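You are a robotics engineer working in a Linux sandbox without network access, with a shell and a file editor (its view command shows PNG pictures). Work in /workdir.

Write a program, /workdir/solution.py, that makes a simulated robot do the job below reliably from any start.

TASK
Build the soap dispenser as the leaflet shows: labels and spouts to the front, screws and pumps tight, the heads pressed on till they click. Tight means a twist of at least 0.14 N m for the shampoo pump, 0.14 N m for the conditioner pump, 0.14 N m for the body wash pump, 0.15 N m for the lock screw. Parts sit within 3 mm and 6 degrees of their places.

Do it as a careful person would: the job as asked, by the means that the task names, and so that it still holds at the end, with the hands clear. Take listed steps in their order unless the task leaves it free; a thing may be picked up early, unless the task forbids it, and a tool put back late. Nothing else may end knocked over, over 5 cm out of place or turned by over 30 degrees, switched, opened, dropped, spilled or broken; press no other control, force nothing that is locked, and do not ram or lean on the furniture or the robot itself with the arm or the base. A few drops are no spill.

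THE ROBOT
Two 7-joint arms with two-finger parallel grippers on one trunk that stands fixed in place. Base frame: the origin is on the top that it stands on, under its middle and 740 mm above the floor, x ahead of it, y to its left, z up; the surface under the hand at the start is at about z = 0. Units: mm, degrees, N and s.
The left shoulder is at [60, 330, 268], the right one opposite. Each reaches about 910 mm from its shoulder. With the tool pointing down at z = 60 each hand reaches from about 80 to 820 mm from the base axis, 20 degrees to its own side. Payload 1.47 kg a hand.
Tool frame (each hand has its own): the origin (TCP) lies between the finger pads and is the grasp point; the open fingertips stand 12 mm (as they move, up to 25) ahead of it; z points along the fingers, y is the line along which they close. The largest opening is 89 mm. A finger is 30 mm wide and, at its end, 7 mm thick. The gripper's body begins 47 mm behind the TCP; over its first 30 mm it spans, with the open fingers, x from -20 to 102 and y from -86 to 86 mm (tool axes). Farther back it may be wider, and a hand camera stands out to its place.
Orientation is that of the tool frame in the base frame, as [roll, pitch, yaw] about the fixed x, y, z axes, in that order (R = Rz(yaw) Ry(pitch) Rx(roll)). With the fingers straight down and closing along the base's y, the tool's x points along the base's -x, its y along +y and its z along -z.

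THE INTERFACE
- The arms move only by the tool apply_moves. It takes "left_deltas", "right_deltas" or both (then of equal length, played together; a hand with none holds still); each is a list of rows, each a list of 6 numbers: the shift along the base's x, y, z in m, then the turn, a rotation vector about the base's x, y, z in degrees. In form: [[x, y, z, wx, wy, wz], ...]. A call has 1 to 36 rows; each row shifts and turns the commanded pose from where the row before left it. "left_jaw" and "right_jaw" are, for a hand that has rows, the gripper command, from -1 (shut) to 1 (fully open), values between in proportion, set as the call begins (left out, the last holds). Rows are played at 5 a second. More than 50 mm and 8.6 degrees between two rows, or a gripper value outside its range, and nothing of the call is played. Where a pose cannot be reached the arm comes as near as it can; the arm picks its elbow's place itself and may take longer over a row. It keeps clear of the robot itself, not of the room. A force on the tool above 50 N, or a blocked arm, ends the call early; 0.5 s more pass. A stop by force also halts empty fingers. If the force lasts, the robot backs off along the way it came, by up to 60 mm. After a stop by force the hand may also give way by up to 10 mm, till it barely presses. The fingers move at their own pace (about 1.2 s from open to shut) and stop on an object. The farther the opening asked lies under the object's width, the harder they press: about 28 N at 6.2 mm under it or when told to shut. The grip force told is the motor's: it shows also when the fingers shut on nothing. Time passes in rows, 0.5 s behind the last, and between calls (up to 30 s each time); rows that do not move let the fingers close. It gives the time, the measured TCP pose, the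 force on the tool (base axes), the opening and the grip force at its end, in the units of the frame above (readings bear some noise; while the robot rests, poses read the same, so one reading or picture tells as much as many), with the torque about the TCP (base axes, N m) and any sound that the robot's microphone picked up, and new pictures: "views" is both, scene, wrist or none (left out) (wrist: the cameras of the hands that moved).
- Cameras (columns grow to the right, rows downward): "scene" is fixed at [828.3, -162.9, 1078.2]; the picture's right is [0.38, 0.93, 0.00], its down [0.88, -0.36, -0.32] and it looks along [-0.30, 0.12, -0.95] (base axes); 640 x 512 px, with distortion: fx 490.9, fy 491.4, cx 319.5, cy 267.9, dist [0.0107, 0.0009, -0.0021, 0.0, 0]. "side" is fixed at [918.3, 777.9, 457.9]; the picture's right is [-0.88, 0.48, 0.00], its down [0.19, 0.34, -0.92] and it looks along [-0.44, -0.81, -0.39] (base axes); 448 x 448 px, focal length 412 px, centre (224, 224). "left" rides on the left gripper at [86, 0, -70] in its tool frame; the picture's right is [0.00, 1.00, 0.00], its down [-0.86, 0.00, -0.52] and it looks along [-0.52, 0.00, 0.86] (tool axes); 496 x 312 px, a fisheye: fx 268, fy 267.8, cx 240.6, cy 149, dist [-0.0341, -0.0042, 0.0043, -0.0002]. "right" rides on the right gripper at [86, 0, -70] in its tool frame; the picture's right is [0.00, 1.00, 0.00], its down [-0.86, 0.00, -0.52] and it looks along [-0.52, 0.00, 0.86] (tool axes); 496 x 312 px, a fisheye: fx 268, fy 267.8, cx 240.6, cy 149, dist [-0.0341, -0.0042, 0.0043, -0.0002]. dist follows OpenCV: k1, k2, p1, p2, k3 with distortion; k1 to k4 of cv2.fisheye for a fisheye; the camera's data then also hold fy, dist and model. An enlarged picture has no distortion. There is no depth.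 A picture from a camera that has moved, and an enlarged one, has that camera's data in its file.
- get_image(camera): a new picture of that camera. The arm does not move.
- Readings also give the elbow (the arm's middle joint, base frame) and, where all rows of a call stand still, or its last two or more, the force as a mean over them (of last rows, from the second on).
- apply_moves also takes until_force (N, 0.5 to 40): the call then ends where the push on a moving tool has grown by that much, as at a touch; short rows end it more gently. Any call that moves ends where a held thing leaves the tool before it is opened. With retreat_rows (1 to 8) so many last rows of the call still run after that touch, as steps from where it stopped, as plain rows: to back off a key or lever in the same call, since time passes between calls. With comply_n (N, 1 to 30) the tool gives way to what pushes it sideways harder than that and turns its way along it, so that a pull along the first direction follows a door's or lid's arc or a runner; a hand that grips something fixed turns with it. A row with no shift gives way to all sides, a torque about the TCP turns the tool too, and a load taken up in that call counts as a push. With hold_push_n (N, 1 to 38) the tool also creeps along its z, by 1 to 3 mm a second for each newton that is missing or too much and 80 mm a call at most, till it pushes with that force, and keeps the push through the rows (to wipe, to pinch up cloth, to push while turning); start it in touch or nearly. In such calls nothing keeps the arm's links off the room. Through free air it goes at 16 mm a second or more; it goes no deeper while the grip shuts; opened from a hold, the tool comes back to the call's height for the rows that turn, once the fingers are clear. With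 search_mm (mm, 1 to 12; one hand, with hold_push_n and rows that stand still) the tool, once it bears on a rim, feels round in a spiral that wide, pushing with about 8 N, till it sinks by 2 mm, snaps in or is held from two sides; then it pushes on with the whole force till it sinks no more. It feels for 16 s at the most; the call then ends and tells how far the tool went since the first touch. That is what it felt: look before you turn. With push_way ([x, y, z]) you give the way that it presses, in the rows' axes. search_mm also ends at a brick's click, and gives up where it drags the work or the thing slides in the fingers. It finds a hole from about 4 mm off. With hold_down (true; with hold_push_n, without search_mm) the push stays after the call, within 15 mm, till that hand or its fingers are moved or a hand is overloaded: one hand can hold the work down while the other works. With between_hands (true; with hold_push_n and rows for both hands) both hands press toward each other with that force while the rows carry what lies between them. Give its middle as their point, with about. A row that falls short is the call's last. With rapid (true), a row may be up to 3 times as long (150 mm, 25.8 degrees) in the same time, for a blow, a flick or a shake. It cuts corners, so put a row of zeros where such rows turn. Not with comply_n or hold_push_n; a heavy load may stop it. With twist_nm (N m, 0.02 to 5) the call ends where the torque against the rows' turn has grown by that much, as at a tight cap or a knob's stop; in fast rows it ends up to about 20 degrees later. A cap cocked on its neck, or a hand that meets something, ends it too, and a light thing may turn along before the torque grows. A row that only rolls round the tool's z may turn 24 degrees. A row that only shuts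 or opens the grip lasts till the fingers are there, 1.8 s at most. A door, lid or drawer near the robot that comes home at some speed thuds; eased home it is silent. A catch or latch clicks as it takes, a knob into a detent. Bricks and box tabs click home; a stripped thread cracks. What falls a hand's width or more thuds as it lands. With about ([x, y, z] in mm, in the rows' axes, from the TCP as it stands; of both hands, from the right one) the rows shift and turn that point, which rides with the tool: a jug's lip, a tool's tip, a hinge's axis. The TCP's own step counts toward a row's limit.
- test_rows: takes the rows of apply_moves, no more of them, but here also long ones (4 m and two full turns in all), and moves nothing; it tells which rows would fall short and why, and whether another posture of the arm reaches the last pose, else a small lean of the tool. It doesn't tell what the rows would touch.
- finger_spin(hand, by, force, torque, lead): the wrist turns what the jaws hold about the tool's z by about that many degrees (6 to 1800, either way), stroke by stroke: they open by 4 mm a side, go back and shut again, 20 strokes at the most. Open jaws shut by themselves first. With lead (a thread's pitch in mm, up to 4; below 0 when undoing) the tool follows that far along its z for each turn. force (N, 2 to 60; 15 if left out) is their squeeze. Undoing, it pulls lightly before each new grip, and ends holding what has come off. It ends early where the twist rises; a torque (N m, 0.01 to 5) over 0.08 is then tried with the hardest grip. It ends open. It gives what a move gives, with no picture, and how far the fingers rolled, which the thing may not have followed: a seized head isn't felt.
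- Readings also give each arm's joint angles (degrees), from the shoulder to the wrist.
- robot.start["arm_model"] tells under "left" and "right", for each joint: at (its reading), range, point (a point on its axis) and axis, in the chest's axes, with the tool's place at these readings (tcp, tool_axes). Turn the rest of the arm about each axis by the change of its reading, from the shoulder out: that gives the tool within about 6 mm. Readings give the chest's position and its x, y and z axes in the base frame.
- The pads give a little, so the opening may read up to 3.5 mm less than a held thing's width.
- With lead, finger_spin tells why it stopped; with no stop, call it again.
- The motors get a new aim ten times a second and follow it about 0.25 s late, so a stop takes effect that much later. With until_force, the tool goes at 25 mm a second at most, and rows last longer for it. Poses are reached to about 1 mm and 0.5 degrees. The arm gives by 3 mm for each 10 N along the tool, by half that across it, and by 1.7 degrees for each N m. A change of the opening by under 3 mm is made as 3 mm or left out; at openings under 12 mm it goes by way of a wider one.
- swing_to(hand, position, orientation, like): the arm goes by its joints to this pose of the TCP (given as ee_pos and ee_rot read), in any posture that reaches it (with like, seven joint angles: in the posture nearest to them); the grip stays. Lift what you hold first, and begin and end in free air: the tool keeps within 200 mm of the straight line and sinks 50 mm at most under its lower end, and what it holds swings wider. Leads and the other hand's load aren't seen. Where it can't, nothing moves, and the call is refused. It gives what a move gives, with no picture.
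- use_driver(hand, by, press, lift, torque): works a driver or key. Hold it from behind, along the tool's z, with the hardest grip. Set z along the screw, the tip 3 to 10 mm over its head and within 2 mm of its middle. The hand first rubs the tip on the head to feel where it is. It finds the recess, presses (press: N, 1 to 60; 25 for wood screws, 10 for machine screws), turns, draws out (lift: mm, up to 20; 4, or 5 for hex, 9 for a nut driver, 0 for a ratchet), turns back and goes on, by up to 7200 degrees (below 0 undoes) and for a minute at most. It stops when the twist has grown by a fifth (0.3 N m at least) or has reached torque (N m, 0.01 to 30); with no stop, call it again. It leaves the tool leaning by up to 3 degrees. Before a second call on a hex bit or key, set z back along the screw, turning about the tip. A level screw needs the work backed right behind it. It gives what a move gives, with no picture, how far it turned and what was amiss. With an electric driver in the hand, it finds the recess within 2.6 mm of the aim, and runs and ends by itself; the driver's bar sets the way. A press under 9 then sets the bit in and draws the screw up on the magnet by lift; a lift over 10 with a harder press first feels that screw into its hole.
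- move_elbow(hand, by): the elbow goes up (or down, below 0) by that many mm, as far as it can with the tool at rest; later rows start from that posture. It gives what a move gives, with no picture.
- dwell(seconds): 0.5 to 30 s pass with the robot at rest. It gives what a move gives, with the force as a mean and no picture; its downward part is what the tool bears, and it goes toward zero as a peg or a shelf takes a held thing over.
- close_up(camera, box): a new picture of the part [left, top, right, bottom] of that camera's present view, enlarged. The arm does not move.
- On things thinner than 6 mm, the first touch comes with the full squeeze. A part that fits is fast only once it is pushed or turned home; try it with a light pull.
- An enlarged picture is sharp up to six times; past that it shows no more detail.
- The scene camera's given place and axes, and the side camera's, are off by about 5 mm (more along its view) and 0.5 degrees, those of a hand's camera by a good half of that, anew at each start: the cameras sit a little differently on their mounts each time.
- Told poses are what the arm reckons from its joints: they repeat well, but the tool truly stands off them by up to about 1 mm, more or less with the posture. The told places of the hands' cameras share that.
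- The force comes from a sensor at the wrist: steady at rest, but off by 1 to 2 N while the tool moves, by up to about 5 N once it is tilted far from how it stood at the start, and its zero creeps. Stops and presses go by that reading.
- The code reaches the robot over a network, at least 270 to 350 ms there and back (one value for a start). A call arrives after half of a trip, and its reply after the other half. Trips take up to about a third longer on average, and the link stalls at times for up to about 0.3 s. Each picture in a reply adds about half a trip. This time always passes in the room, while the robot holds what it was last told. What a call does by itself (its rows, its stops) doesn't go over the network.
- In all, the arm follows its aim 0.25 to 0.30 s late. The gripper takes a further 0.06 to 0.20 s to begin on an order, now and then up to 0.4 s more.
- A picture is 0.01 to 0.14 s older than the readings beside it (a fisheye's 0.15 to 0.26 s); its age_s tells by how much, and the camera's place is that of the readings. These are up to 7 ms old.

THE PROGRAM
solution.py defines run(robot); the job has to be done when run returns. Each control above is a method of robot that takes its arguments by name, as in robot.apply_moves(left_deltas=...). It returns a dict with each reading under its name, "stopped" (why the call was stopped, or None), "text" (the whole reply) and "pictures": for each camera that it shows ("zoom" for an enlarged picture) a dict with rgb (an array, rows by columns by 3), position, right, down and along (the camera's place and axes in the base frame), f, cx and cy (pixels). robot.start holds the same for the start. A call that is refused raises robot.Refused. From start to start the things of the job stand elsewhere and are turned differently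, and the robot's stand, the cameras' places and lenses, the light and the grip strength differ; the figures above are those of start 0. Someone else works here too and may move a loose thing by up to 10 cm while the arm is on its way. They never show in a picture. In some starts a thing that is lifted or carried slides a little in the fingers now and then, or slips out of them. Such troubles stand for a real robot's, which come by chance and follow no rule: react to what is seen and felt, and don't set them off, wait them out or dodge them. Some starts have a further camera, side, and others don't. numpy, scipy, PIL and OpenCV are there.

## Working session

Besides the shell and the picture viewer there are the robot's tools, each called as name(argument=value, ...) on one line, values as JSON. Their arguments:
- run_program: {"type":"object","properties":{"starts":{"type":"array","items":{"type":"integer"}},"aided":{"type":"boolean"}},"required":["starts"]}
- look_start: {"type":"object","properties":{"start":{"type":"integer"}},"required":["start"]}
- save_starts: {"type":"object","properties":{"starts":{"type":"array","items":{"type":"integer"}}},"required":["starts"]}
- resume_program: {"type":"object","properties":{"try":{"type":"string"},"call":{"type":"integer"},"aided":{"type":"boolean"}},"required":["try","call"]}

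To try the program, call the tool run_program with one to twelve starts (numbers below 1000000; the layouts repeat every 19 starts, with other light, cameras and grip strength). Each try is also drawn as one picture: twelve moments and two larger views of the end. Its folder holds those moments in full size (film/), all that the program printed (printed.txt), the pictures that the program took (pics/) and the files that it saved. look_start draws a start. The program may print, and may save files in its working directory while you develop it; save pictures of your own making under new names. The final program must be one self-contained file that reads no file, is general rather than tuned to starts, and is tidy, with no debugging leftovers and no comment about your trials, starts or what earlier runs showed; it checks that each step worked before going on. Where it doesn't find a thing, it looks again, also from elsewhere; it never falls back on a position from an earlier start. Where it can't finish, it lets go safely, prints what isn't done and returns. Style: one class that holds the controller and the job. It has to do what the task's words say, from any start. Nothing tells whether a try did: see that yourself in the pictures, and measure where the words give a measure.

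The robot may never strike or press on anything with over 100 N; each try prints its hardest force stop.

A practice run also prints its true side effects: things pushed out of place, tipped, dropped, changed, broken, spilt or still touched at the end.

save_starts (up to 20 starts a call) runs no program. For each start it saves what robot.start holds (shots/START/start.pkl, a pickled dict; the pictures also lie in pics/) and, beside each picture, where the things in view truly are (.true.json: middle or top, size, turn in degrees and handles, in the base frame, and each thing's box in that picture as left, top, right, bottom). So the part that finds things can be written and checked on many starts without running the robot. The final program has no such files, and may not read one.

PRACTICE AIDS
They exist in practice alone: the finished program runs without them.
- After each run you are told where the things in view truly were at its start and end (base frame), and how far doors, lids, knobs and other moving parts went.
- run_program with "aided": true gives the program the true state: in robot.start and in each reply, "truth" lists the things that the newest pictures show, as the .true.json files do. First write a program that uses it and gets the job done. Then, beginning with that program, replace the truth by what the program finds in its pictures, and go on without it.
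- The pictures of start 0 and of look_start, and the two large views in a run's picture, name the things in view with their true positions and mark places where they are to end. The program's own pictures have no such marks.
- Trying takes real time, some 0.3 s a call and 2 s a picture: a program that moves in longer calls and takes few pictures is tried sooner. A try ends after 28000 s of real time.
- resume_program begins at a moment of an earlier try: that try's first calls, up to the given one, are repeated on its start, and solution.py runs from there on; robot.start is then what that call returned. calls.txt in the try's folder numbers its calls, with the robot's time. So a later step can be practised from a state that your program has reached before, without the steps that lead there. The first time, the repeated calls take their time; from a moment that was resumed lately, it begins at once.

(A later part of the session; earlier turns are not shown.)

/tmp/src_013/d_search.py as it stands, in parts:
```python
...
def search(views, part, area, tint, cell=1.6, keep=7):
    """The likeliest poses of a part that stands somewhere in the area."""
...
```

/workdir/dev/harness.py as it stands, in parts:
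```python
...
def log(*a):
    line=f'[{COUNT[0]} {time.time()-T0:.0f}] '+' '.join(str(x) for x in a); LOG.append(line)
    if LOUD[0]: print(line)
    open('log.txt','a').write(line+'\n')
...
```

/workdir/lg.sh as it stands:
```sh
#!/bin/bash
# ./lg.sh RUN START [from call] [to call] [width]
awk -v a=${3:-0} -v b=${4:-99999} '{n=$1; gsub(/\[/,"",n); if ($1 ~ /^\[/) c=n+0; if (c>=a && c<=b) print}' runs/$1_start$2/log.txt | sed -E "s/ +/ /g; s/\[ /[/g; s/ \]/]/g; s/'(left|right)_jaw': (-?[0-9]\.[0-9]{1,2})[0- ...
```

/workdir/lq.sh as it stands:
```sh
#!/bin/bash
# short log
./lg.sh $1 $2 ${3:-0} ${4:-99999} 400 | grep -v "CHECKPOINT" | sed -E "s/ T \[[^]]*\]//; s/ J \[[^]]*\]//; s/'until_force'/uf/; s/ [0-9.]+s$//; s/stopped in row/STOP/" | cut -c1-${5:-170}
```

```bash
cd /workdir; cat > dev/moved.py <<'E'
import re,sys,glob,json,numpy as np
NAME={'drip pan':'pan','drip grid':'grid','bottle yoke':'yoke','hex key':'key'}
for a,b in(('shampoo','orange'),('conditioner','green'),('body wash','blue')):
    NAME[a+' flask']=b+' flask'; NAME[a+' pump']=b+' pump'; NAME[a+' pump head']=b+' head'
for d in sorted(sum([glob.glob(f'runs/{r}_start*') for r in sys.argv[1:]],[])):
    cur=None; last={}; out=[]
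    for l in open(d+'/log.txt'):
        m=re.search(r'PLAN (.*) (left|right) w',l)
        if m: cur=m[1]
        m=re.match(r'\[(\d+) \d+\] +TRUE (.*?) (\[.*\]) (\S+) tilt (\d+)',l)
        if m:
            n=NAME.get(m[2],m[2]); c=np.array(json.loads(m[3]))
            if n!=cur and (n not in last or np.linalg.norm(c-last[n])>4): out.append(f'{m[1]}:{n}{c.astype(int).tolist()}y{m[4][:-2]}t{m[5]}(cur {cur})')
            last[n]=c
    print(d[5:],' '.join(out)[:700])
E
python3 dev/moved.py 012 013 014
```

```text
012_start0 30:dispenser stand[495, 12, 58]y102t0(cur None) 39:key[602, 397, 80]y93t0(cur None) 40:key[602, 397, 110]y93t0(cur None) 41:key[455, 107, 215]y-17t0(cur None) 43:key[455, 107, 195]y-17t0(cur None) 45:key[457, 109, 189]y-25t1(cur None) 47:key[456, 109, 204]y-25t1(cur None)
012_start1 32:orange flask[398, -224, 87]y90t0(cur None) 33:orange flask[495, -61, 118]y111t0(cur None) 36:orange flask[496, -60, 85]y111t1(cur None) 37:orange flask[496, -60, 78]y111t1(cur None) 38:orange flask[496, -60, 73]y112t0(cur None) 47:orange pump[393, 302, 81]y88t0(cur None) 48:orange pump[394, 303, 101]y88t0(cur None) 49:orange pump[394, 302, 201]y88t0(cur None) 50:orange pump[498, -62, 246]y110t0(cur None) 53:orange pump[498, -61, 214]y109t0(cur None) 54:orange pump[497, -61, 160]y109t0(cur None) 55:orange pump[497, -61, 106]y109t0(cur None) 58:orange pump[496, -60, 96]y-72t0(cur None) 62:orange pump[496, -60, 89]y109t0(cur None) 70:grid[551, 257, 15]y88t0(cur None) 70:blue pump[392, 247, 8
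012_start10 18:grid[580, 169, 16]y91t0(cur None) 18:orange pump[422, 204, 80]y91t0(cur None) 18:blue pump[421, 151, 81]y91t0(cur None) 18:green pump[419, 262, 81]y91t0(cur None) 18:orange head[512, 243, 13]y91t0(cur None) 18:green head[514, 123, 13]y91t0(cur None) 18:blue head[513, 183, 13]y91t0(cur None)
012_start21 32:pan[573, -318, 31]y92t0(cur None) 33:pan[501, -36, 54]y-159t0(cur None) 36:pan[500, -35, 25]y-158t0(cur None) 37:pan[500, -35, 17]y-158t0(cur None) 48:grid[538, 270, 16]y91t0(cur None) 49:grid[538, 270, 35]y91t0(cur None) 50:grid[500, -34, 70]y-159t0(cur None) 53:grid[500, -35, 38]y-158t1(cur None) 54:grid[501, -35, 25]y-158t0(cur None) 63:orange flask[400, -240, 67]y93t0(cur None) 64:orange flask[400, -240, 87]y93t0(cur None) 65:orange flask[425, -7, 117]y21t0(cur None) 68:orange flask[424, -8, 85]y21t1(cur None) 69:orange flask[423, -7, 81]y21t1(cur None) 70:orange flask[417, -10, 76]y22t8(cur None) 77:green flask[408, -410, 67]y92t0(cur None) 78:green flask[408, -410, 87]y92t0(cur None
012_start25 
012_start26 31:pan[571, -306, 31]y95t0(cur None) 32:pan[488, -6, 54]y-156t1(cur None) 35:pan[489, -6, 23]y-156t0(cur None) 36:pan[489, -6, 17]y-156t0(cur None) 48:grid[547, 261, 16]y86t0(cur None)
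012_start27 33:pan[551, -278, 31]y89t0(cur None) 34:pan[504, 83, 55]y-35t1(cur None) 37:pan[505, 82, 25]y-36t1(cur None) 38:pan[504, 82, 18]y-36t1(cur None) 49:grid[541, 313, 35]y90t0(cur None) 50:grid[502, 81, 70]y144t0(cur None) 53:grid[504, 83, 38]y145t0(cur None) 54:grid[505, 83, 25]y145t0(cur None) 64:orange flask[383, -190, 87]y89t0(cur None) 65:orange flask[526, 3, 118]y144t0(cur None) 68:orange flask[523, 1, 84]y145t1(cur None) 69:orange flask[523, 2, 79]y145t1(cur None) 70:orange flask[528, -2, 76]y145t8(cur None) 77:green flask[378, -360, 67]y89t0(cur None) 78:green flask[378, -360, 87]y89t0(cur None) 79:green flask[472, 38, 118]y144t0(cur None) 82:green flask[469, 42, 85]y144t1(cur None) 84:g
012_start28 31:pan[627, -264, 11]y91t0(cur None) 32:pan[626, -264, 31]y91t0(cur None) 33:pan[577, 62, 55]y-27t0(cur None) 36:pan[577, 62, 23]y-27t1(cur None) 37:pan[577, 62, 18]y-27t0(cur None) 47:grid[596, 315, 16]y93t0(cur None) 48:grid[596, 314, 35]y93t0(cur None) 49:grid[577, 63, 71]y152t0(cur None) 52:grid[575, 61, 38]y153t1(cur None) 63:orange flask[453, -184, 67]y92t0(cur None) 64:orange flask[453, -184, 87]y92t0(cur None) 65:orange flask[606, -16, 116]y153t0(cur None) 68:orange flask[608, -14, 86]y153t0(cur None) 69:orange flask[608, -14, 79]y153t0(cur None) 71:orange flask[607, -14, 73]y153t0(cur None) 78:green flask[459, -354, 87]y92t0(cur None) 79:green flask[552, 15, 117]y153t0(cur None) 82:
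012_start3 31:orange flask[387, -220, 86]y90t0(cur None) 32:orange flask[385, 79, 117]y9t0(cur None) 35:orange flask[386, 80, 88]y8t0(cur None) 36:orange flask[385, 80, 79]y8t0(cur None) 37:orange flask[385, 80, 73]y9t0(cur None) 48:orange pump[379, 311, 100]y89t0(cur None) 49:orange pump[379, 311, 200]y89t0(cur None) 50:orange pump[383, 80, 247]y93t0(cur None) 53:orange pump[385, 79, 214]y93t0(cur None) 54:orange pump[385, 79, 160]y93t0(cur None) 55:orange pump[385, 79, 105]y93t0(cur None) 57:orange pump[386, 79, 100]y93t1(cur None) 58:orange pump[385, 80, 96]y-89t0(cur None) 62:orange pump[385, 80, 89]y91t0(cur None) 70:grid[537, 269, 15]y89t0(cur None) 70:blue pump[378, 255, 80]y89t0(cur None) 70:gr
012_start4 37:key[591, 446, 80]y88t0(cur None) 38:key[591, 446, 110]y88t0(cur None) 39:key[548, 80, 216]y-38t0(cur None) 41:key[549, 81, 196]y-38t0(cur None) 43:key[548, 81, 189]y-178t0(cur None) 46:dispenser stand[460, 25, 58]y23t0(cur None) 48:key[551, 81, 203]y27t1(cur None)
012_start5 32:pan[563, -340, 31]y82t0(cur None) 33:pan[444, -19, 55]y97t0(cur None) 36:pan[445, -18, 23]y97t0(cur None) 48:grid[542, 253, 36]y86t0(cur None) 49:grid[445, -19, 70]y97t0(cur None) 52:grid[445, -17, 36]y97t1(cur None) 54:grid[444, -18, 26]y97t0(cur None) 62:orange flask[406, -233, 67]y83t0(cur None) 63:orange flask[406, -233, 87]y83t0(cur None) 65:orange flask[492, 50, 119]y-83t0(cur None) 68:orange flask[491, 49, 86]y-83t0(cur None) 69:orange flask[491, 49, 79]y-83t0(cur None) 70:orange flask[488, 52, 79]y-83t5(cur None) 71:orange flask[491, 50, 73]y-83t0(cur None) 78:green flask[384, -402, 67]y83t0(cur None) 79:green flask[383, -402, 86]y83t0(cur None) 80:green flask[498, -11, 112]y-83t0
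013_start38 
013_start39 
013_start40 
013_start41 
013_start42 
013_start43 151:orange flask[405, -234, 67]y83t0(cur blue head)
013_start46 
013_start47 
013_start48 
013_start52 
013_start53 
013_start56 
014_start59 319:key[589, 400, 60]y91t0(cur first screw) 391:orange pump[377, 306, 81]y91t0(cur second screw) 391:blue head[470, 283, 13]y91t0(cur second screw) 392:orange pump[373, 319, 83]y88t4(cur second screw) 392:blue pump[372, 264, 83]y89t4(cur second screw) 392:green pump[375, 374, 83]y88t4(cur second screw) 392:orange head[472, 350, 22]y88t4(cur second screw) 392:green head[468, 230, 22]y88t4(cur second screw) 392:blue head[470, 290, 22]y88t4(cur second screw) 393:orange pump[387, 331, 81]y101t0(cur second screw) 393:blue pump[383, 277, 81]y75t0(cur second screw) 393:green pump[391, 389, 81]y94t0(cur second screw) 393:orange head[442, 359, 11]y78t17(cur second screw) 393:green head[428, 240, 13]y
014_start60 
014_start63 
014_start65 276:orange pump[382, 354, 80]y90t0(cur second screw) 276:blue pump[382, 298, 80]y90t0(cur second screw) 276:green pump[382, 410, 80]y90t0(cur second screw) 297:blue head[475, 328, 13]y90t0(cur second screw)
014_start66 
014_start67 256:dispenser stand[557, -81, 58]y-82t0(cur second screw)
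014_start68 
014_start71 16:orange flask[354, -273, 67]y87t0(cur None) 55:green head[412, 180, 13]y90t0(cur grid) 55:blue head[412, 240, 13]y90t0(cur grid) 169:dispenser stand[424, -34, 58]y29t0(cur blue flask)
014_start72 
014_start73 50:orange head[512, 400, 13]y90t0(cur grid) 50:green head[512, 280, 13]y90t0(cur grid) 614:blue head[437, 366, 13]y-164t0(cur orange head)
014_start74 
014_start75 397:orange pump[426, 202, 81]y93t0(cur first screw) 397:blue pump[429, 147, 81]y93t0(cur first screw) 397:green pump[424, 258, 81]y93t0(cur first screw) 397:orange head[517, 242, 13]y93t0(cur first screw) 397:green head[522, 122, 13]y93t0(cur first screw) 397:blue head[520, 182, 13]y93t0(cur first screw) 398:key[635, 302, 60]y93t0(cur first screw)
```

```bash
cd /workdir; echo "--66 heads"; ./lq.sh 014 66 488 570 150 | grep -E "head|click" | grep -v "find " | awk '/TRUE/{k=$3$4" "$(NF-2); if(seen[k]++) next} {print}' | cut -c1-125 | head -40;  echo "--73 head"; ./lq.sh 014 73 636 663 150 | grep -v "find [opgky]" | cut -c1-135 | head -40
```

```text
--66 heads
489 PLAN orange head left w22 take 0.0 lean 0 wound -5 cost 0.9 
492 fit108 orange head [509.02 385.51 4. 2.82 0.] d [-0.24 0.26 0. 0. 0. 1.02] score 0.85
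496 TRUE shampoo pump head [528.0, 386.0, 13.0] 93.0 tilt 0
498 TRUE shampoo pump head [614.0, 0.0, 201.0] 153.0 tilt 0
499 fit109 held orange head [605.25 -16.52 192.38 62.06 0.36] d [-0.43 0.02 0.06 -0.07 0.34 0.31] score 0.79
500 TRUE shampoo pump head [616.0, 2.0, 180.0] 154.0 tilt 0
502 fit111 held orange head [607.06 -15. 160.89 63.67 0.13] d [-0.6 -0.12 0. -0.08 -0.14 0.43] score 0.81
504 short orange head [0. 0.] 6.4
505 click 18 snap
508 fit113 orange head [607.22 -13.82 148.58 64.19 0.] d [0.03 0.07 1.08 0. 0. 1.23] score 0.89
508 seated orange head True [0.03 0.07 1.08 0. 0. 1.23]
508 PLAN blue head left w22 take 0.1 lean 0 wound 65 cost 0.5 
510 fit114 blue head [522.85 303.41 4. 60.84 0.] d [-0.07 -0.94 0. 0. 0. -0.7] score 0.83
515 TRUE body wash pump head [531.0, 320.0, 32.0] 151.0 tilt 0
516 TRUE body wash pump head [505.0, 59.0, 201.0] 153.0 tilt 0
517 fit115 held blue head [497.63 42.58 192.81 63.07 0.09] d [-0. -0.09 -0. -0.02 0.05 0.05] score 0.83
520 fit117 held blue head [497.43 42.45 161.92 63.19 0.2] d [-0.06 -0.1 0.04 0.01 0.27 0.16] score 0.84
522 short blue head [0. 0.] 9.4
524 short blue head [-0.9 0.] 10.4
526 short blue head [0.9 0.] 8.6
528 short blue head [-0.45 0.78] 10.5
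530 short blue head [-0.45 -0.78] 10.5
532 short blue head [0.45 0.78] 8.1
533 click 18 None
538 click 28 snap
540 fit119 blue head [496.67 41.83 148.8 63.17 0.] d [0.33 0. 1.3 0. 0. 0.11] score 0.90
540 seated blue head True [0.33 0. 1.3 0. 0. 0.11]
540 PLAN green head left w22 take 0.0 lean 0 wound 10 cost 0.7 
542 fit120 green head [515.15 265.87 4. 2.82 0.] d [0.77 0.18 0. 0. 0. 0.31] score 0.80
547 TRUE conditioner pump head [533.0, 267.0, 33.0] 93.0 tilt 0
548 TRUE conditioner pump head [557.0, 30.0, 202.0] 164.0 tilt 1
549 fit121 held green head [551.16 12.22 192.44 63.03 0.46] d [-1.5 -0.07 0.06 -0. 0.29 0.09] score 0.43
552 fit123 held green head [551.27 12.86 161.62 63.02 0.76] d [-1.5 -0.14 0.24 -0.12 1.06 0.09] score 0.54
554 short green head [0. 0.] 7.1
555 click 18 None
560 click 28 None
564 click 38 snap
566 fit125 green head [552.21 11.75 146.85 61.4 0.] d [-1.96 -1.2 -0.65 0. 0. -1.53] score 0.59
566 seated green head True [-1.96 -1.2 -0.65 0. 0. -1.53]
--73 head
636 l 5 {uf: 3} t2867 [491.8 279.6 34.] y15 l10.2 F [-0.8 0.7 0.3] gap 32.1 0.1 
637 TRUE conditioner pump head [513.0, 280.0, 13.0] 90.0 tilt 0
637 l 3 {jaw -1.0} t2869 [492. 279.6 34.1] y15 l10.2 F [-0.9 0.8 0.1] gap 21.6 28.3 
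638 TRUE conditioner pump head [513.0, 280.0, 33.0] 90.0 tilt 0
638 l 4 t2870 [492. 279.9 54.2] y15 l10.2 F [-0.8 0.7 -0.3] gap 21.6 27.6 
639 TRUE conditioner pump head [539.0, 51.0, 202.0] -105.0 tilt 0
639 l 30 t2878 [559.4 46.6 222.7] y180 l9.9 F [-1. 0.6 0.1] gap 21.6 28.3 
640 moved 0.3
640 fit127 held green head [556.23 46.54 193.1 164.85 0.27] d [-0.09 0.09 -0.05 -0.07 0.21 0.05] score 0.75
640 fit128 stand [536.85 51.8 0. -105.43 0.] d [-0.08 0.93 0. 0. 0. -0.03] score 0.63
641 TRUE conditioner pump head [539.0, 51.0, 180.0] -106.0 tilt 0
641 l 3 t2886 [559. 46.8 201.] y179 l10.1 F [-0.7 1.2 -0.2] gap 21.6 27.8 
642 TRUE conditioner pump head [539.0, 51.0, 170.0] -106.0 tilt 0
642 l 3 {uf: 4.0} t2887 [559.3 46.4 191.1] y179 l10.1 F [-0.9 0.7 0.3] gap 21.6 27.8 
643 moved 0.5
643 fit129 held green head [556.56 46.91 161.48 164.32 0.67] d [-0.31 -0.21 -0.04 -0.08 0.44 0.02] score 0.84
643 fit130 green pump [555.37 46.35 18.5 -105.43 0.] d [0.42 -0.94 0. 0. 0. -0.] score 0.83
644 l 3 t2890 [559.3 46.6 191.1] y180 l9.9 F [-1.2 0.2 0.1] gap 21.6 27.9 
645 TRUE conditioner flask [555.0, 46.0, 73.0] -105.0 tilt 0
645 TRUE conditioner pump [555.0, 46.0, 88.0] 74.0 tilt 0
645 TRUE conditioner pump head [539.0, 50.0, 164.0] -105.0 tilt 0
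645 l 18 {uf: 3} t2893 [559.2 46.4 185.] y180 l9.9 F [-1.5 0.5 0.8] gap 21.6 27.9 STOP 10 
645 short green head [0. 0.] 7.7
646 TRUE conditioner flask [556.0, 45.0, 73.0] -105.0 tilt 0
646 TRUE conditioner pump [556.0, 45.0, 88.0] 74.0 tilt 0
646 TRUE conditioner pump head [539.0, 50.0, 157.0] -105.0 tilt 0
646 l 19 {uf: 18} t2896 [559.6 45.8 177.7] y180 l10.1 F [-1.1 0.9 1.3] gap 21.6 28.2 STOP 12 {'heard': 'snap'}
646 click 18 snap
647 l 3 {jaw -0.28} t2898 [558.6 46.4 177.3] y180 l10.1 F [-1.1 0.6 -0.1] gap 31.6 0.1 
648 l 4 t2899 [558.8 46.8 221.9] y180 l9.9 F [-1.1 0.9 0.] gap 31.6 0.0 
649 fit131 green head [556.36 46.18 148.04 164.98 0.] d [-1. -0.1 0.54 0. 0. 0.41] score 0.88
649 seated green head True [-1. -0.1 0.54 0. 0. 0.41]
649 PLAN blue head left w22 take 1.2 lean 0 wound -121 cost 0.7 
650 l 15 {jaw -0.28} t2905 [503.1 328.8 69.9] y239 l0.1 F [-0.7 0.9 0.1] gap 31.6 0.1 
651 fit132 blue head [500.48 325.42 4. 70.17 0.] d [2.15 -0.03 0. 0. 0. -4.24] score 0.17
651 FAILED the blue head the blue head is not where it should be
653 l 5 t2908 [503.8 328.7 94.7] y239 l0.1 F [-0.8 0.7 0.] gap 31.6 0.0 
654 l 24 t2914 [329.9 541.6 331.] y38 l0.2 F [-1. 0.6 -0.2] gap 31.6 0.0 
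655 l 3 t2916 [329.8 539.9 329.6] y38 l0.3 F [-0.8 0.5 0.3] gap 31.6 0.0 
658 find stand [535.8 51.93 0. -105.22 0.] [0.52 0.52 0.35 0.33]
```

```bash
cd /workdir; echo "--59"; ./lq.sh 014 59 312 396 190 | grep -vE "find |TRUE (sham|cond|body|hex)" | grep -E "screw|SHOVE|inspect|TEXT|jaw|uf|FAILED" | cut -c1-190 | head -56
```

```text
--59
312 fit57 first screw [597.72 345.91 4. 90. 0.] d [-8. -8. 0. 0. 0. 0.] score 0.00
312 FAILED the first screw the first screw is not where it should be
313 SHOVE (np.float64(1.5160595886695782), 'left', 28) [array([589.25, 332.69, 34.65, -88.53, 165.]), array([590.48, 284.71, 34.65, -88.53, 165.])]
315 l 32 {jaw -0.37} t894 [588.5 330.9 70.4] y-89 l15.0 F [-0.7 0. -0.3] gap 28.5 0.1 
316 l 3 {jaw -0.37} t896 [589.6 332.9 69.8] y-88 l15.0 F [-1.1 -0.1 -0.5] gap 28.5 0.1 
317 l 13 {uf: 3} t900 [589.2 332.7 35.] y-88 l15.0 F [-0.9 0. -0.5] gap 28.5 0.0 
318 TRUE screw [([590.0, 352.0, 16.0], 0), ([609.0, 264.0, 8.0], 82)]
318 l 19 {uf: 8} t904 [591.3 285.2 34.9] y-89 l15.0 F [-0.9 0.2 -0.4] gap 28.5 0.1 
323 inspect [([610.7, 252.5, 6.4, 94.0, 82.0], 0.73, 0.96), ([617.7, 254.4, 6.4, 112.7, 82.0], 0.55, 0.92), ([608.2, 272.5, 6.4, -76.1, 82.0], 0.48, 0.87)]
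323 fit59 inspect [610.7 252.5 6.4 94.01 82.] d [0.18 -2.16 1.29 -3.97 -0. 0.56] score 0.73
323 PLAN second screw left w24 take 0.2 lean 0 wound 11 cost 28.6 ASIDE [391.66 -303.15 6.4 92.48 82.]
324 l 10 {jaw -0.34} t935 [596.2 263. 64.6] y4 l0.1 F [-0.9 0.1 -0.1] gap 28.5 0.0 
325 fit60 second screw [608.86 252.27 6.4 86.54 82.] d [-0.01 1.86 -0.1 7.4 -0. -1.04] score 0.70
327 l 4 {uf: 6} t939 [596.4 265. 33.8] y-4 l0.1 F [-1. 0.2 -0.3] gap 28.5 0.1 
328 l 5 {uf: 3} t941 [596.3 265.3 30.4] y-4 l0.1 F [-1. 0.1 -0.2] gap 28.5 0.0 
329 l 3 {jaw -1.0} t943 [596.4 265.3 30.6] y-4 l0.1 F [-0.7 0.1 0.] gap 24.4 27.7 
330 TRUE screw [([609.0, 264.0, 28.0], 82)]
331 TRUE screw [([390.0, -292.0, 48.0], 82)]
332 fit61 held second screw [390.36 -303.31 45.97 91.39 81.62] d [-0.02 0.88 -0.22 -0.73 -0.24 -0.06] score 0.71
333 TRUE screw [([392.0, -291.0, 17.0], 83)]
334 TRUE screw [([391.0, -291.0, 8.0], 83)]
334 l 13 {uf: 2.5} t959 [378.8 -291.3 30.4] y2 l0.4 F [-0.8 0.3 0.3] gap 24.4 27.7 STOP 11 
335 TRUE screw [([391.0, -291.0, 8.0], 82)]
335 l 3 {jaw -0.23} t961 [378.8 -291.3 30.3] y2 l0.4 F [-0.8 0.1 -0.3] gap 34.0 0.1 
336 PLAN second screw left w9.8 take 4.3 lean 52 wound -26 cost 2.1 
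337 l 22 {jaw -0.66} t969 [392.1 -281. 84.9] y-87 l53.3 F [-0.4 0.7 -0.7] gap 15.2 0.0 {'the left forearm leant on something, up to 47 N': '', 'hardest press of base, trunk or arm so far': '
338 l 3 {jaw -0.66} t970 [392.7 -282. 86.5] y-88 l53.5 F [-0.7 0.9 -0.7] gap 15.2 0.0 STOP 2 ( {'the left forearm leant on something, up to 57 N': '', 'hardest press of base, trunk or arm so
338 TEXT the left forearm leant on something, up to 57 N / hardest press of base, trunk or arm so far: 56 N / stops so far: 1 / STOP 2 (left hand): the arm was blocked (forearm on something 
338 FAILED the second screw the left hand was stopped: STOP 2 (left hand): the arm was blocked (forearm on something outside); the commanded pose is now the measured one
353 inspect [([590.4, 352.1, 4.0, 0.0, 0.0], 0.81, 0.92), ([578.5, 356.1, 6.4, 31.5, 82.0], 0.43, 0.75), ([585.8, 367.6, 6.4, -81.8, 82.0], 0.57, 0.5)]
353 fit63 inspect [590.41 352.11 4. 0. 0.] d [1.12 -2.35 0. 0. 0. 0.] score 0.81
357 inspect [([618.1, 339.8, 6.4, -158.7, 82.0], 0.43, 0.92), ([598.7, 319.3, 6.4, 74.4, 82.0], 0.36, 0.95), ([617.8, 326.1, 6.4, 168.0, 82.0], 0.41, 0.69)]
357 fit65 inspect [618.12 339.79 6.4 -158.65 82.] d [-0.82 -5.13 -5.81 8.57 0. -1.2] score 0.43
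361 inspect [([578.3, 295.1, 6.4, 3.6, 82.0], 0.47, 0.88), ([611.9, 303.5, 6.4, -160.8, 82.0], 0.44, 0.92), ([592.6, 311.0, 6.4, -43.7, 82.0], 0.49, 0.67)]
361 fit67 inspect [578.28 295.15 6.4 3.63 82.] d [-0.99 4.68 -7.05 -3.6 0. 0.51] score 0.47
365 inspect [([612.3, 308.9, 6.4, -161.6, 82.0], 0.36, 0.38), ([599.6, 307.6, 4.0, 0.0, 0.0], 0.36, 0.0), ([578.2, 308.8, 6.4, -0.8, 82.0], 0.42, 0.0)]
365 fit69 inspect [612.31 308.87 6.4 -161.55 82.] d [-1.04 8.42 -7.42 11.44 0. -1.61] score 0.36
369 inspect [([597.6, 292.0, 6.4, 69.1, 82.0], 0.44, 0.95), ([618.9, 315.3, 6.4, -161.0, 82.0], 0.44, 0.92), ([602.8, 315.2, 6.4, -108.5, 82.0], 0.45, 0.8)]
369 fit71 inspect [597.55 292.04 6.4 69.14 82.] d [-0.5 -0. -3.57 -9.05 0. 1.27] score 0.44
377 inspect [([704.0, 334.7, 2.4, -178.2, 82.0], 0.45, 0.39), ([687.0, 335.4, 2.4, -16.9, 82.0], 0.35, 0.48), ([682.3, 334.9, 2.4, -3.3, 82.0], 0.38, 0.43)]
377 fit72 inspect [704.03 334.69 2.4 -178.18 82.] d [-0.71 -8.69 -5.08 -1.8 0. 0.25] score 0.45
381 inspect [([596.5, 331.6, 6.4, 18.1, 82.0], 0.41, 0.88), ([605.5, 337.5, 6.4, -115.7, 82.0], 0.36, 0.92), ([612.2, 329.5, 4.0, 0.0, 0.0], 0.41, 0.7)]
381 fit74 inspect [596.55 331.58 6.4 18.06 82.] d [0.96 8.2 6.8 11.83 -0. -1.66] score 0.41
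385 inspect [([576.7, 296.0, 6.4, 0.3, 82.0], 0.59, 0.9), ([599.8, 297.0, 6.4, -174.9, 82.0], 0.52, 0.9), ([599.2, 300.1, 6.4, -163.2, 82.0], 0.37, 0.83)]
385 fit76 inspect [576.66 295.97 6.4 0.3 82.] d [-0.9 5.97 -6.37 -0.29 0. 0.04] score 0.59
385 PLAN second screw left w24 take 1.0 lean 12 wound -99 cost 31.0 ASIDE [391.66 -303.15 6.4 92.48 82.]
386 l 25 {jaw -0.34} t1179 [585.5 287.3 66.7] y256 l11.8 F [-0.2 -0.2 0.] gap 29.2 0.0 {'hardest press of base, trunk or arm so far': '56 N', 'stops so far': 1}
387 fit77 second screw [579.4 303.68 6.4 1.29 82.] d [0.39 7.7 2.75 -0.98 -0. 0.14] score 0.75
389 l 4 {uf: 6} t1184 [589.3 295.5 35.2] y257 l12.4 F [-0.3 -0.2 0.3] gap 29.2 0.1 {'hardest press of base, trunk or arm so far': '56 N', 'stops so far': 1}
390 l 5 {uf: 3} t1186 [589.1 295.7 31.7] y257 l12.4 F [-0.4 0. 0.4] gap 29.2 0.1 {'hardest press of base, trunk or arm so far': '56 N', 'stops so far': 1}
391 l 3 {jaw -1.0} t1188 [589.3 295.6 31.8] y258 l12.4 F [-0.3 -0.5 0.2] gap 24.8 28.3 {'hardest press of base, trunk or arm so far': '56 N', 'stops so far': 1}
392 TRUE screw [([592.0, 353.0, 35.0], 4)]
393 TRUE screw [([459.0, 352.0, 23.0], 94)]
393 TEXT heard: thud / hardest press of base, trunk or arm so far: 56 N / stops so far: 1 / STOP 5 (left hand): the held thing left the tool; the commanded pose is now the measured one
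393 FAILED the second screw the second screw slipped out of the fingers
394 TRUE screw [([457.0, 354.0, 19.0], 99)]
```

```bash
cd /workdir; echo "--75"; ./lq.sh 014 75 393 452 190 | grep -vE "find |TRUE (sham|cond|body|hex)" | grep -E "screw|SHOVE|inspect|TEXT|jaw|uf|FAILED" | cut -c1-170 | head -44; sed -n 1,115p src/d_search.py | sed -n '68,115p'
```

```text
--75
393 fit65 first screw [643.56 248.47 4. 90. 0.] d [-8. -8. 0. 0. 0. 0.] score 0.00
393 FAILED the first screw the first screw is not where it should be
394 SHOVE (np.float64(1.9461333003644334), 'left', 28) [array([636.29, 239.64, 34.65, -86.82, 165.]), array([638.95, 191.72, 34.65, -86.82, 165.])]
395 l 31 {jaw -0.37} t1055 [637.6 240.4 69.7] y-87 l15.2 F [-0.3 0. 0.1] gap 28.5 0.0 
396 l 13 {uf: 3} t1059 [637.3 240.4 34.8] y-87 l15.2 F [-0.1 -0.1 0.] gap 28.5 0.0 
397 TRUE screw [([637.0, 254.0, 16.0], 0), ([659.0, 171.0, 8.0], 82)]
397 l 18 {uf: 8} t1063 [640.8 191.7 35.1] y-87 l15.2 F [-0.9 0.1 0.5] gap 28.5 0.2 
402 inspect [([658.1, 159.9, 6.4, 90.7, 82.0], 0.69, 0.96), ([664.8, 161.1, 6.4, 108.7, 82.0], 0.53, 0.93), ([654.5, 183.9, 6.4, -73.9, 82.0], 0.49, 0.96)]
402 fit67 inspect [658.06 159.93 6.4 90.66 82.] d [0.16 -0.4 1.16 -0.66 0. 0.09] score 0.69
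402 PLAN second screw left w24 take 0.7 lean 12 wound 16 cost 30.5 ASIDE [633.97 147.82 6.4 -146.67 82.]
403 l 11 {jaw -0.34} t1102 [649.1 171.8 66.3] y1 l12.0 F [0.1 -0.5 0.2] gap 28.5 0.1 
404 fit68 second screw [656.31 165.7 6.4 92.16 82.] d [0.81 1.69 5.73 -1.48 0. 0.21] score 0.53
406 TRUE screw [([658.0, 171.0, 8.0], 82)]
406 l 4 {uf: 6} t1106 [648.1 176.5 40.8] y2 l12.0 F [0.4 -0.7 0.3] gap 28.5 0.1 STOP 4 ( 
406 FAILED the second screw the fingers met something over the second screw
420 inspect [([636.2, 254.9, 4.0, 0.0, 0.0], 0.95, 0.69), ([630.9, 270.8, 6.4, -87.2, 82.0], 0.56, 0.67), ([624.3, 260.2, 6.4, 32.6, 82.0], 0.43, 0.86)]
420 fit70 inspect [636.2 254.86 4. 0. 0.] d [1.33 -1.41 0. 0. 0. 0.] score 0.95
424 inspect [([658.2, 160.6, 6.4, 91.2, 82.0], 0.78, 0.96), ([655.4, 180.4, 6.4, -73.7, 82.0], 0.51, 0.91), ([668.5, 162.3, 6.4, 119.9, 82.0], 0.54, 0.82)]
424 fit72 inspect [658.22 160.6 6.4 91.22 82.] d [0.45 3.66 3.2 -1.21 0. 0.17] score 0.78
424 PLAN second screw left w24 take 0.8 lean 12 wound 16 cost 30.4 ASIDE [633.28 148.66 6.4 -147.23 82.]
425 l 11 {jaw -0.34} t1187 [648.7 172. 66.4] y2 l12.0 F [0.3 -0.3 0.4] gap 28.5 0.0 
426 fit73 second screw [652.67 167.47 6.4 76.95 82.] d [0.97 5.4 6.92 14.13 0. -1.99] score 0.38
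426 FAILED the second screw the second screw is not where it should be
440 inspect [([636.4, 254.6, 4.0, 0.0, 0.0], 0.85, 0.69), ([624.4, 260.5, 6.4, 31.2, 82.0], 0.43, 0.86), ([626.7, 268.8, 6.4, -48.0, 82.0], 0.62, 0.5)]
440 fit75 inspect [636.38 254.57 4. 0. 0.] d [1.23 -1.45 0. 0. 0. 0.] score 0.85
444 inspect [([658.2, 160.2, 6.4, 91.6, 82.0], 0.76, 0.96), ([665.0, 161.2, 6.4, 108.8, 82.0], 0.53, 0.92), ([655.2, 180.3, 6.4, -74.3, 82.0], 0.52, 0.87)]
444 fit77 inspect [658.23 160.19 6.4 91.61 82.] d [0.29 2.93 2.05 -1.59 0. 0.22] score 0.76
444 PLAN second screw left w24 take 0.7 lean 12 wound 17 cost 30.5 ASIDE [633.91 148.13 6.4 -146.68 82.]
445 l 11 {jaw -0.34} t1285 [648.9 171.7 65.8] y2 l12.0 F [-0.2 -0.2 0.2] gap 28.5 0.1 
446 fit78 second screw [656.11 160.03 6.4 86.13 82.] d [-0.01 2.12 -0.1 5.42 -0. -0.76] score 0.59
448 l 4 {uf: 6} t1289 [648.4 172.4 35.4] y-4 l12.0 F [0. -0.3 0.3] gap 28.5 0.1 
449 l 5 {uf: 3} t1291 [648.3 172.5 32.5] y-4 l12.0 F [0. -0.4 0.3] gap 28.5 0.2 
450 TRUE screw [([640.0, 253.0, 16.0], 3), ([662.0, 163.0, 8.0], 82)]
450 l 3 {jaw -1.0} t1293 [648.6 172.5 33.2] y-4 l11.9 F [-0.1 -0.4 2.] gap 6.3 27.5 
450 FAILED the second screw the fingers did not close on the second screw
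451 TRUE screw [([639.0, 254.0, 16.0], 2)]
452 TRUE screw [([639.0, 253.0, 16.0], 0), ([349.0, 546.0, 309.0], 85)]
    ranks = dark[peaks] / (1 + (np.linalg.norm(places[peaks] - near, axis=1) / 70) ** 2)
    spots = places[peaks][np.argsort(-ranks)]
    spots = spots[ground(relief(others, 10), spots) < 100]
    return spots[np.any([in_sight(view, spots, others) for view in views], 0)]


def blackness(views, pose, others):
    """How much of a screw at this pose shows darker than what lies round it."""
    axis = apply(pose, [[0, 0, z] for z in range(2, 24, 2)])
    shares = [np.zeros(1)]
    for view in views:
        points = axis[in_sight(view, axis, others)]
        if len(points):
            shares.append(sample(view["image"], project(view, points)).mean(1) < 0.65 * np.median(view["image"]))
    return float(np.concatenate(shares).mean())


def colour_share(views, part, pose, tint):
    """How much of a part's faces shows its colour."""
    shares = [np.zeros(1)]
    for view in views:
        eye = apply(inv(pose), view["pose"][:3, 3])
        solid = max(part.model, key=lambda s: s.width * s.depth * (s.high - s.low))
        rim, normals = outline(solid, 3.0)
        rings = [np.column_stack([rim - 2.5 * normals, np.full(len(rim), solid.high)]),
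                 np.column_stack([rim, np.full(len(rim), solid.high - 5)])]
        points = np.vstack(rings)
        points = apply(pose, points[~hidden(part.model, points, eye)])
        points = points[in_sight(view, points)]
        if len(points):
            shares.append(likeness(sample(view["image"], project(view, points)), part.colour, tint))
    return float(np.concatenate(shares).mean())


def shows_label(view, pose):
    """Whether the front of a flask at this pose is paler in its middle than near its ends."""
    middle, ends = (np.median(sample(view["image"], project(view, apply(pose, points))).mean(1))
                    for points in ([[x, -23, z] for x in range(-12, 13, 4) for z in heights]
                                   for heights in (range(34, 80, 4), (12, 16, 93, 97))))
    return middle > 1.3 * ends


def table_tint(views, stand):
    """The chroma of the table round the stand."""
    rim, normals = outline(STAND[0], 6.0)
    points = apply(stand, np.column_stack([rim + 14 * normals, np.zeros(len(rim))]))
    return np.median(np.vstack([chroma(sample(view["image"], project(view, points)))[in_sight(view, points)]
                                for view in views]), axis=0)
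```

```bash
cd /workdir; cat dev/truth.py; cat dev/mock.py | head -90; cat dev/fitlib.py
```

```text
import json,glob,numpy as np
def truth(s):
    T={}
    for f in sorted(glob.glob(f'/workdir/shots/{s}/pics/*.true.json')):
        for t in json.load(open(f))['things']:
            n=t['name']
            if n=='lock screw':
                if t['centre'] not in [x['centre'] for x in T.setdefault(n,[])]: T[n].append(t)
            else: T[n]=t
    return T
exec(open('/workdir/dev/s3.py').read().split("if __name__")[0])
LY={2:(-5,-124,0),18:(1,-126,180),8:(-3,-91,180),14:(29,-91,15),15:(-23,-99,85),3:(30,-159,120)}
def true_screws(s,A):
    out=[]
    for x in truth(s)['lock screw']:
        if x['tilt']>45:
            a=LY[s]; out.append(A@flat(a[0],a[1],4 if a[1]>-140 else 0,a[2])@LYING)
        else: out.append(shift(*x['centre'][:2],4))
    if len(out)<2: out.append(A@shift(-2,-108,4))
    return out
class Refused(Exception): pass
class Mock:
    Refused=Refused
    def __init__(self,s):
        self.start=pickle.load(open(f'/workdir/shots/{s}/start.pkl','rb')); self.st=dict(self.start); self.t=0; self.calls=0; self.pics=0; self.low=(99,)
        self.T={}
        for h in SIDES:
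            p=shift(*self.st[h+'_ee_pos']); p[:3,:3]=Rotation.from_euler('xyz',self.st[h+'_ee_rot'],degrees=True).as_matrix(); self.T[h]=p
        self.j7={h:self.st[h+'_joint angles'][6] for h in SIDES}; self.maxj=0; self.far=0
    def reply(self,stopped=None):
        r=dict(self.st); self.calls+=1
        for h,p in self.T.items():
            r[h+'_ee_pos']=p[:3,3].tolist(); r[h+'_ee_rot']=Rotation.from_matrix(p[:3,:3]).as_euler('xyz',degrees=True).tolist()
            r[h+'_joint angles']=[0]*6+[self.j7[h]]; r[h+'_elbow']=shoulder(h)+[0,0,200]
        r['stopped']=stopped; r['t']=self.t; return r
    def apply_moves(self,**a):
        for h in SIDES:
            if h+'_deltas' in a:
                rows=np.array(a[h+'_deltas']); assert len(rows)<=36; self.t+=len(rows)*.2+.9
                assert np.linalg.norm(rows[:,:3],axis=1).max()<=.05 and np.linalg.norm(rows[:,3:],axis=1).max()<=8.6,rows
                if h+'_jaw' in a:
                    g=44.5*(a[h+'_jaw']+1); self.st[h+'_finger_gap']=g if g>1 else self.b.lasthold.width; self.st[h+'_gripper_force']=0 if g>1 else 28
                b=self.b; skip=b.touching
                R=relief(b.world(skip),0); gp=surface(gripper(round(self.st[h+'_finger_gap'])))
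                if a.get('until_force',0)>=18: rows=rows[:3]
                ab=self.T[h][:3,3]+a['about'] if 'about' in a else None
                for r in rows:
                    p=self.T[h]; c=p[:3,3] if ab is None else ab; q=shift(*(c+1000*r[:3]))@turn(*r[3:])@shift(*-c)@p
                    self.j7[h]+=SIDES[h]*wrap(wrist_turn(h,q)-wrist_turn(h,p)); self.T[h]=q; self.maxj=max(self.maxj,abs(self.j7[h]))
                    if 'until_force' in a: self.t+=max(0,np.linalg.norm(r[:3])*1000/25-.2)
                    self.low=min(self.low,(round(headroom(R,apply(q,gp)).min(),1),b.what,self.calls))
                    d=np.linalg.norm(wrist(h,q)[2]-shoulder(h))
                    if d>642: print('   stretch',round(d),b.what,q[:3,3].round())
                    self.far=max(self.far,d)
        return self.reply('twist' if 'twist_nm' in a or a.get('until_force',0)>=18 else None)
    def finger_spin(self,hand,by,lead,**a):
        self.T[hand]=shift(z=-(6.5 if lead==1 else 8.5))@self.T[hand]; self.t+=100; return self.reply('hard')
    def move_elbow(self,**a): return self.reply()
class MB(Builder):
    touching=None; what=''
    def look(self,*a,**k): self.robot.pics+=1; self.robot.t+=.6
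    def survey(self):
        self.overview(); self.places.update(self.TP)
        for hand in SIDES:
            stand=self.places['stand']
            for spin,height in((-115,175),(-40,215),(40,165),(115,190)): self.look_from(hand,bearing(hand,stand)+spin,40,height,STAND,stand,10)
    def find_screws(self):
        self.overview()
        for n,p in zip(SCREWS,sorted(self.TS,key=lean_of)):
            spot=shift(*p[:2,3]); hand=self.nearer_hand(shift(y=100)@spot)
            for spin in(-60,60): self.look_from(hand,bearing(hand,spot)+spin,10,75,(rod(60,0,30),),spot,4)
            self.places[n]=p
    def face_front(self,name):
        hand=self.nearer_hand(self.places[name]); P=sorted(turned(self.places[name],90),key=lambda p:p[0,1])
        for p in P[:3]:
            self.look_from(hand,yaw_of(p)-90,45,185,FLASK,p,10)
            if not differ(p,self.places[name],1,1): break
    def measure(self,*a): return True
    def check_load(self,*a,**k): pass
    def take(self,name,*a): self.touching=name; Builder.take(self,name,*a)
    def spin(self,name,*a): self.touching=name; Builder.spin(self,name,*a)
    def sink(self,goal,within=1.6): Builder.sink(self,shift(z=(7+2)*(within>5)+1.5*(within<5))@goal,within)
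    def recover(self,n): self.withdraw()
    def attempt(self,st): self.what=st.what; return Builder.attempt(self,st)
    def inspect(self,spot): return self.pushed,1
    def shove(self,name): self.touching=name; self.pre=self.places[name]; Builder.shove(self,name)
    def note(self,w,*a):
        if w=='shove':
            cost,hand,gap,st,en=a
            if cost<np.inf: d=en[:3,3]-st[:3,3]; d*=1-4/np.linalg.norm(d); self.pushed=shift(*d)@self.pre; self.plans.append(f'SHOVE{hand[0]}{180-lean_of(st):.0f}g{gap}d{np.linalg.norm(d):.0f}/{cost:.1f}')
        if w=='plan':
            name,(hand,hold),take,cost,start,goal,aside=a; self.lasthold=hold
            tool=start@hold.pose
            self.plans.append(f"{''.join(x[0] for x in name.split()) if ' ' in name else name[:2]}:{hand[0]}{180-lean_of(tool):.0f}/{take:.1f}+{cost:.1f}"+('*' if aside else ''))
if __name__=='__main__':
  for s in map(int,sys.argv[1:]):
    t=time.time(); r=Mock(s); b=MB(r); r.b=b; b.plans=[]; b.TP=true_places(s); b.TS=true_screws(s,b.TP['pump tray'])
    b.build(); print(s,f't{r.t:.0f} calls{r.calls} pics{r.pics} j7 {r.maxj:.0f} far{r.far:.0f} low',r.low,f'{time.time()-t:.0f}s\n  ',' '.join(b.plans[6:]),flush=True)
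exec(open('/workdir/dev/vis.py').read())
def six(p): return np.array([*p[:3,3],*Rotation.from_matrix(p[:3,:3]).as_rotvec(degrees=True)])
def M(m): return tuple(Solid(*s) for s in m)
def load(run):
    F=pickle.load(open((glob.glob(f"/workdir/runs/{run}/fits.pkl")+glob.glob(f"/workdir/runs/{run}*/fits.pkl"))[0],'rb'))
    for f in F:
        f['model']=M(f['model']); f['others']=[(M(m),p) for m,p in f['others']]
        f['views']=[review(v) for v in f['views']]
    return F
```

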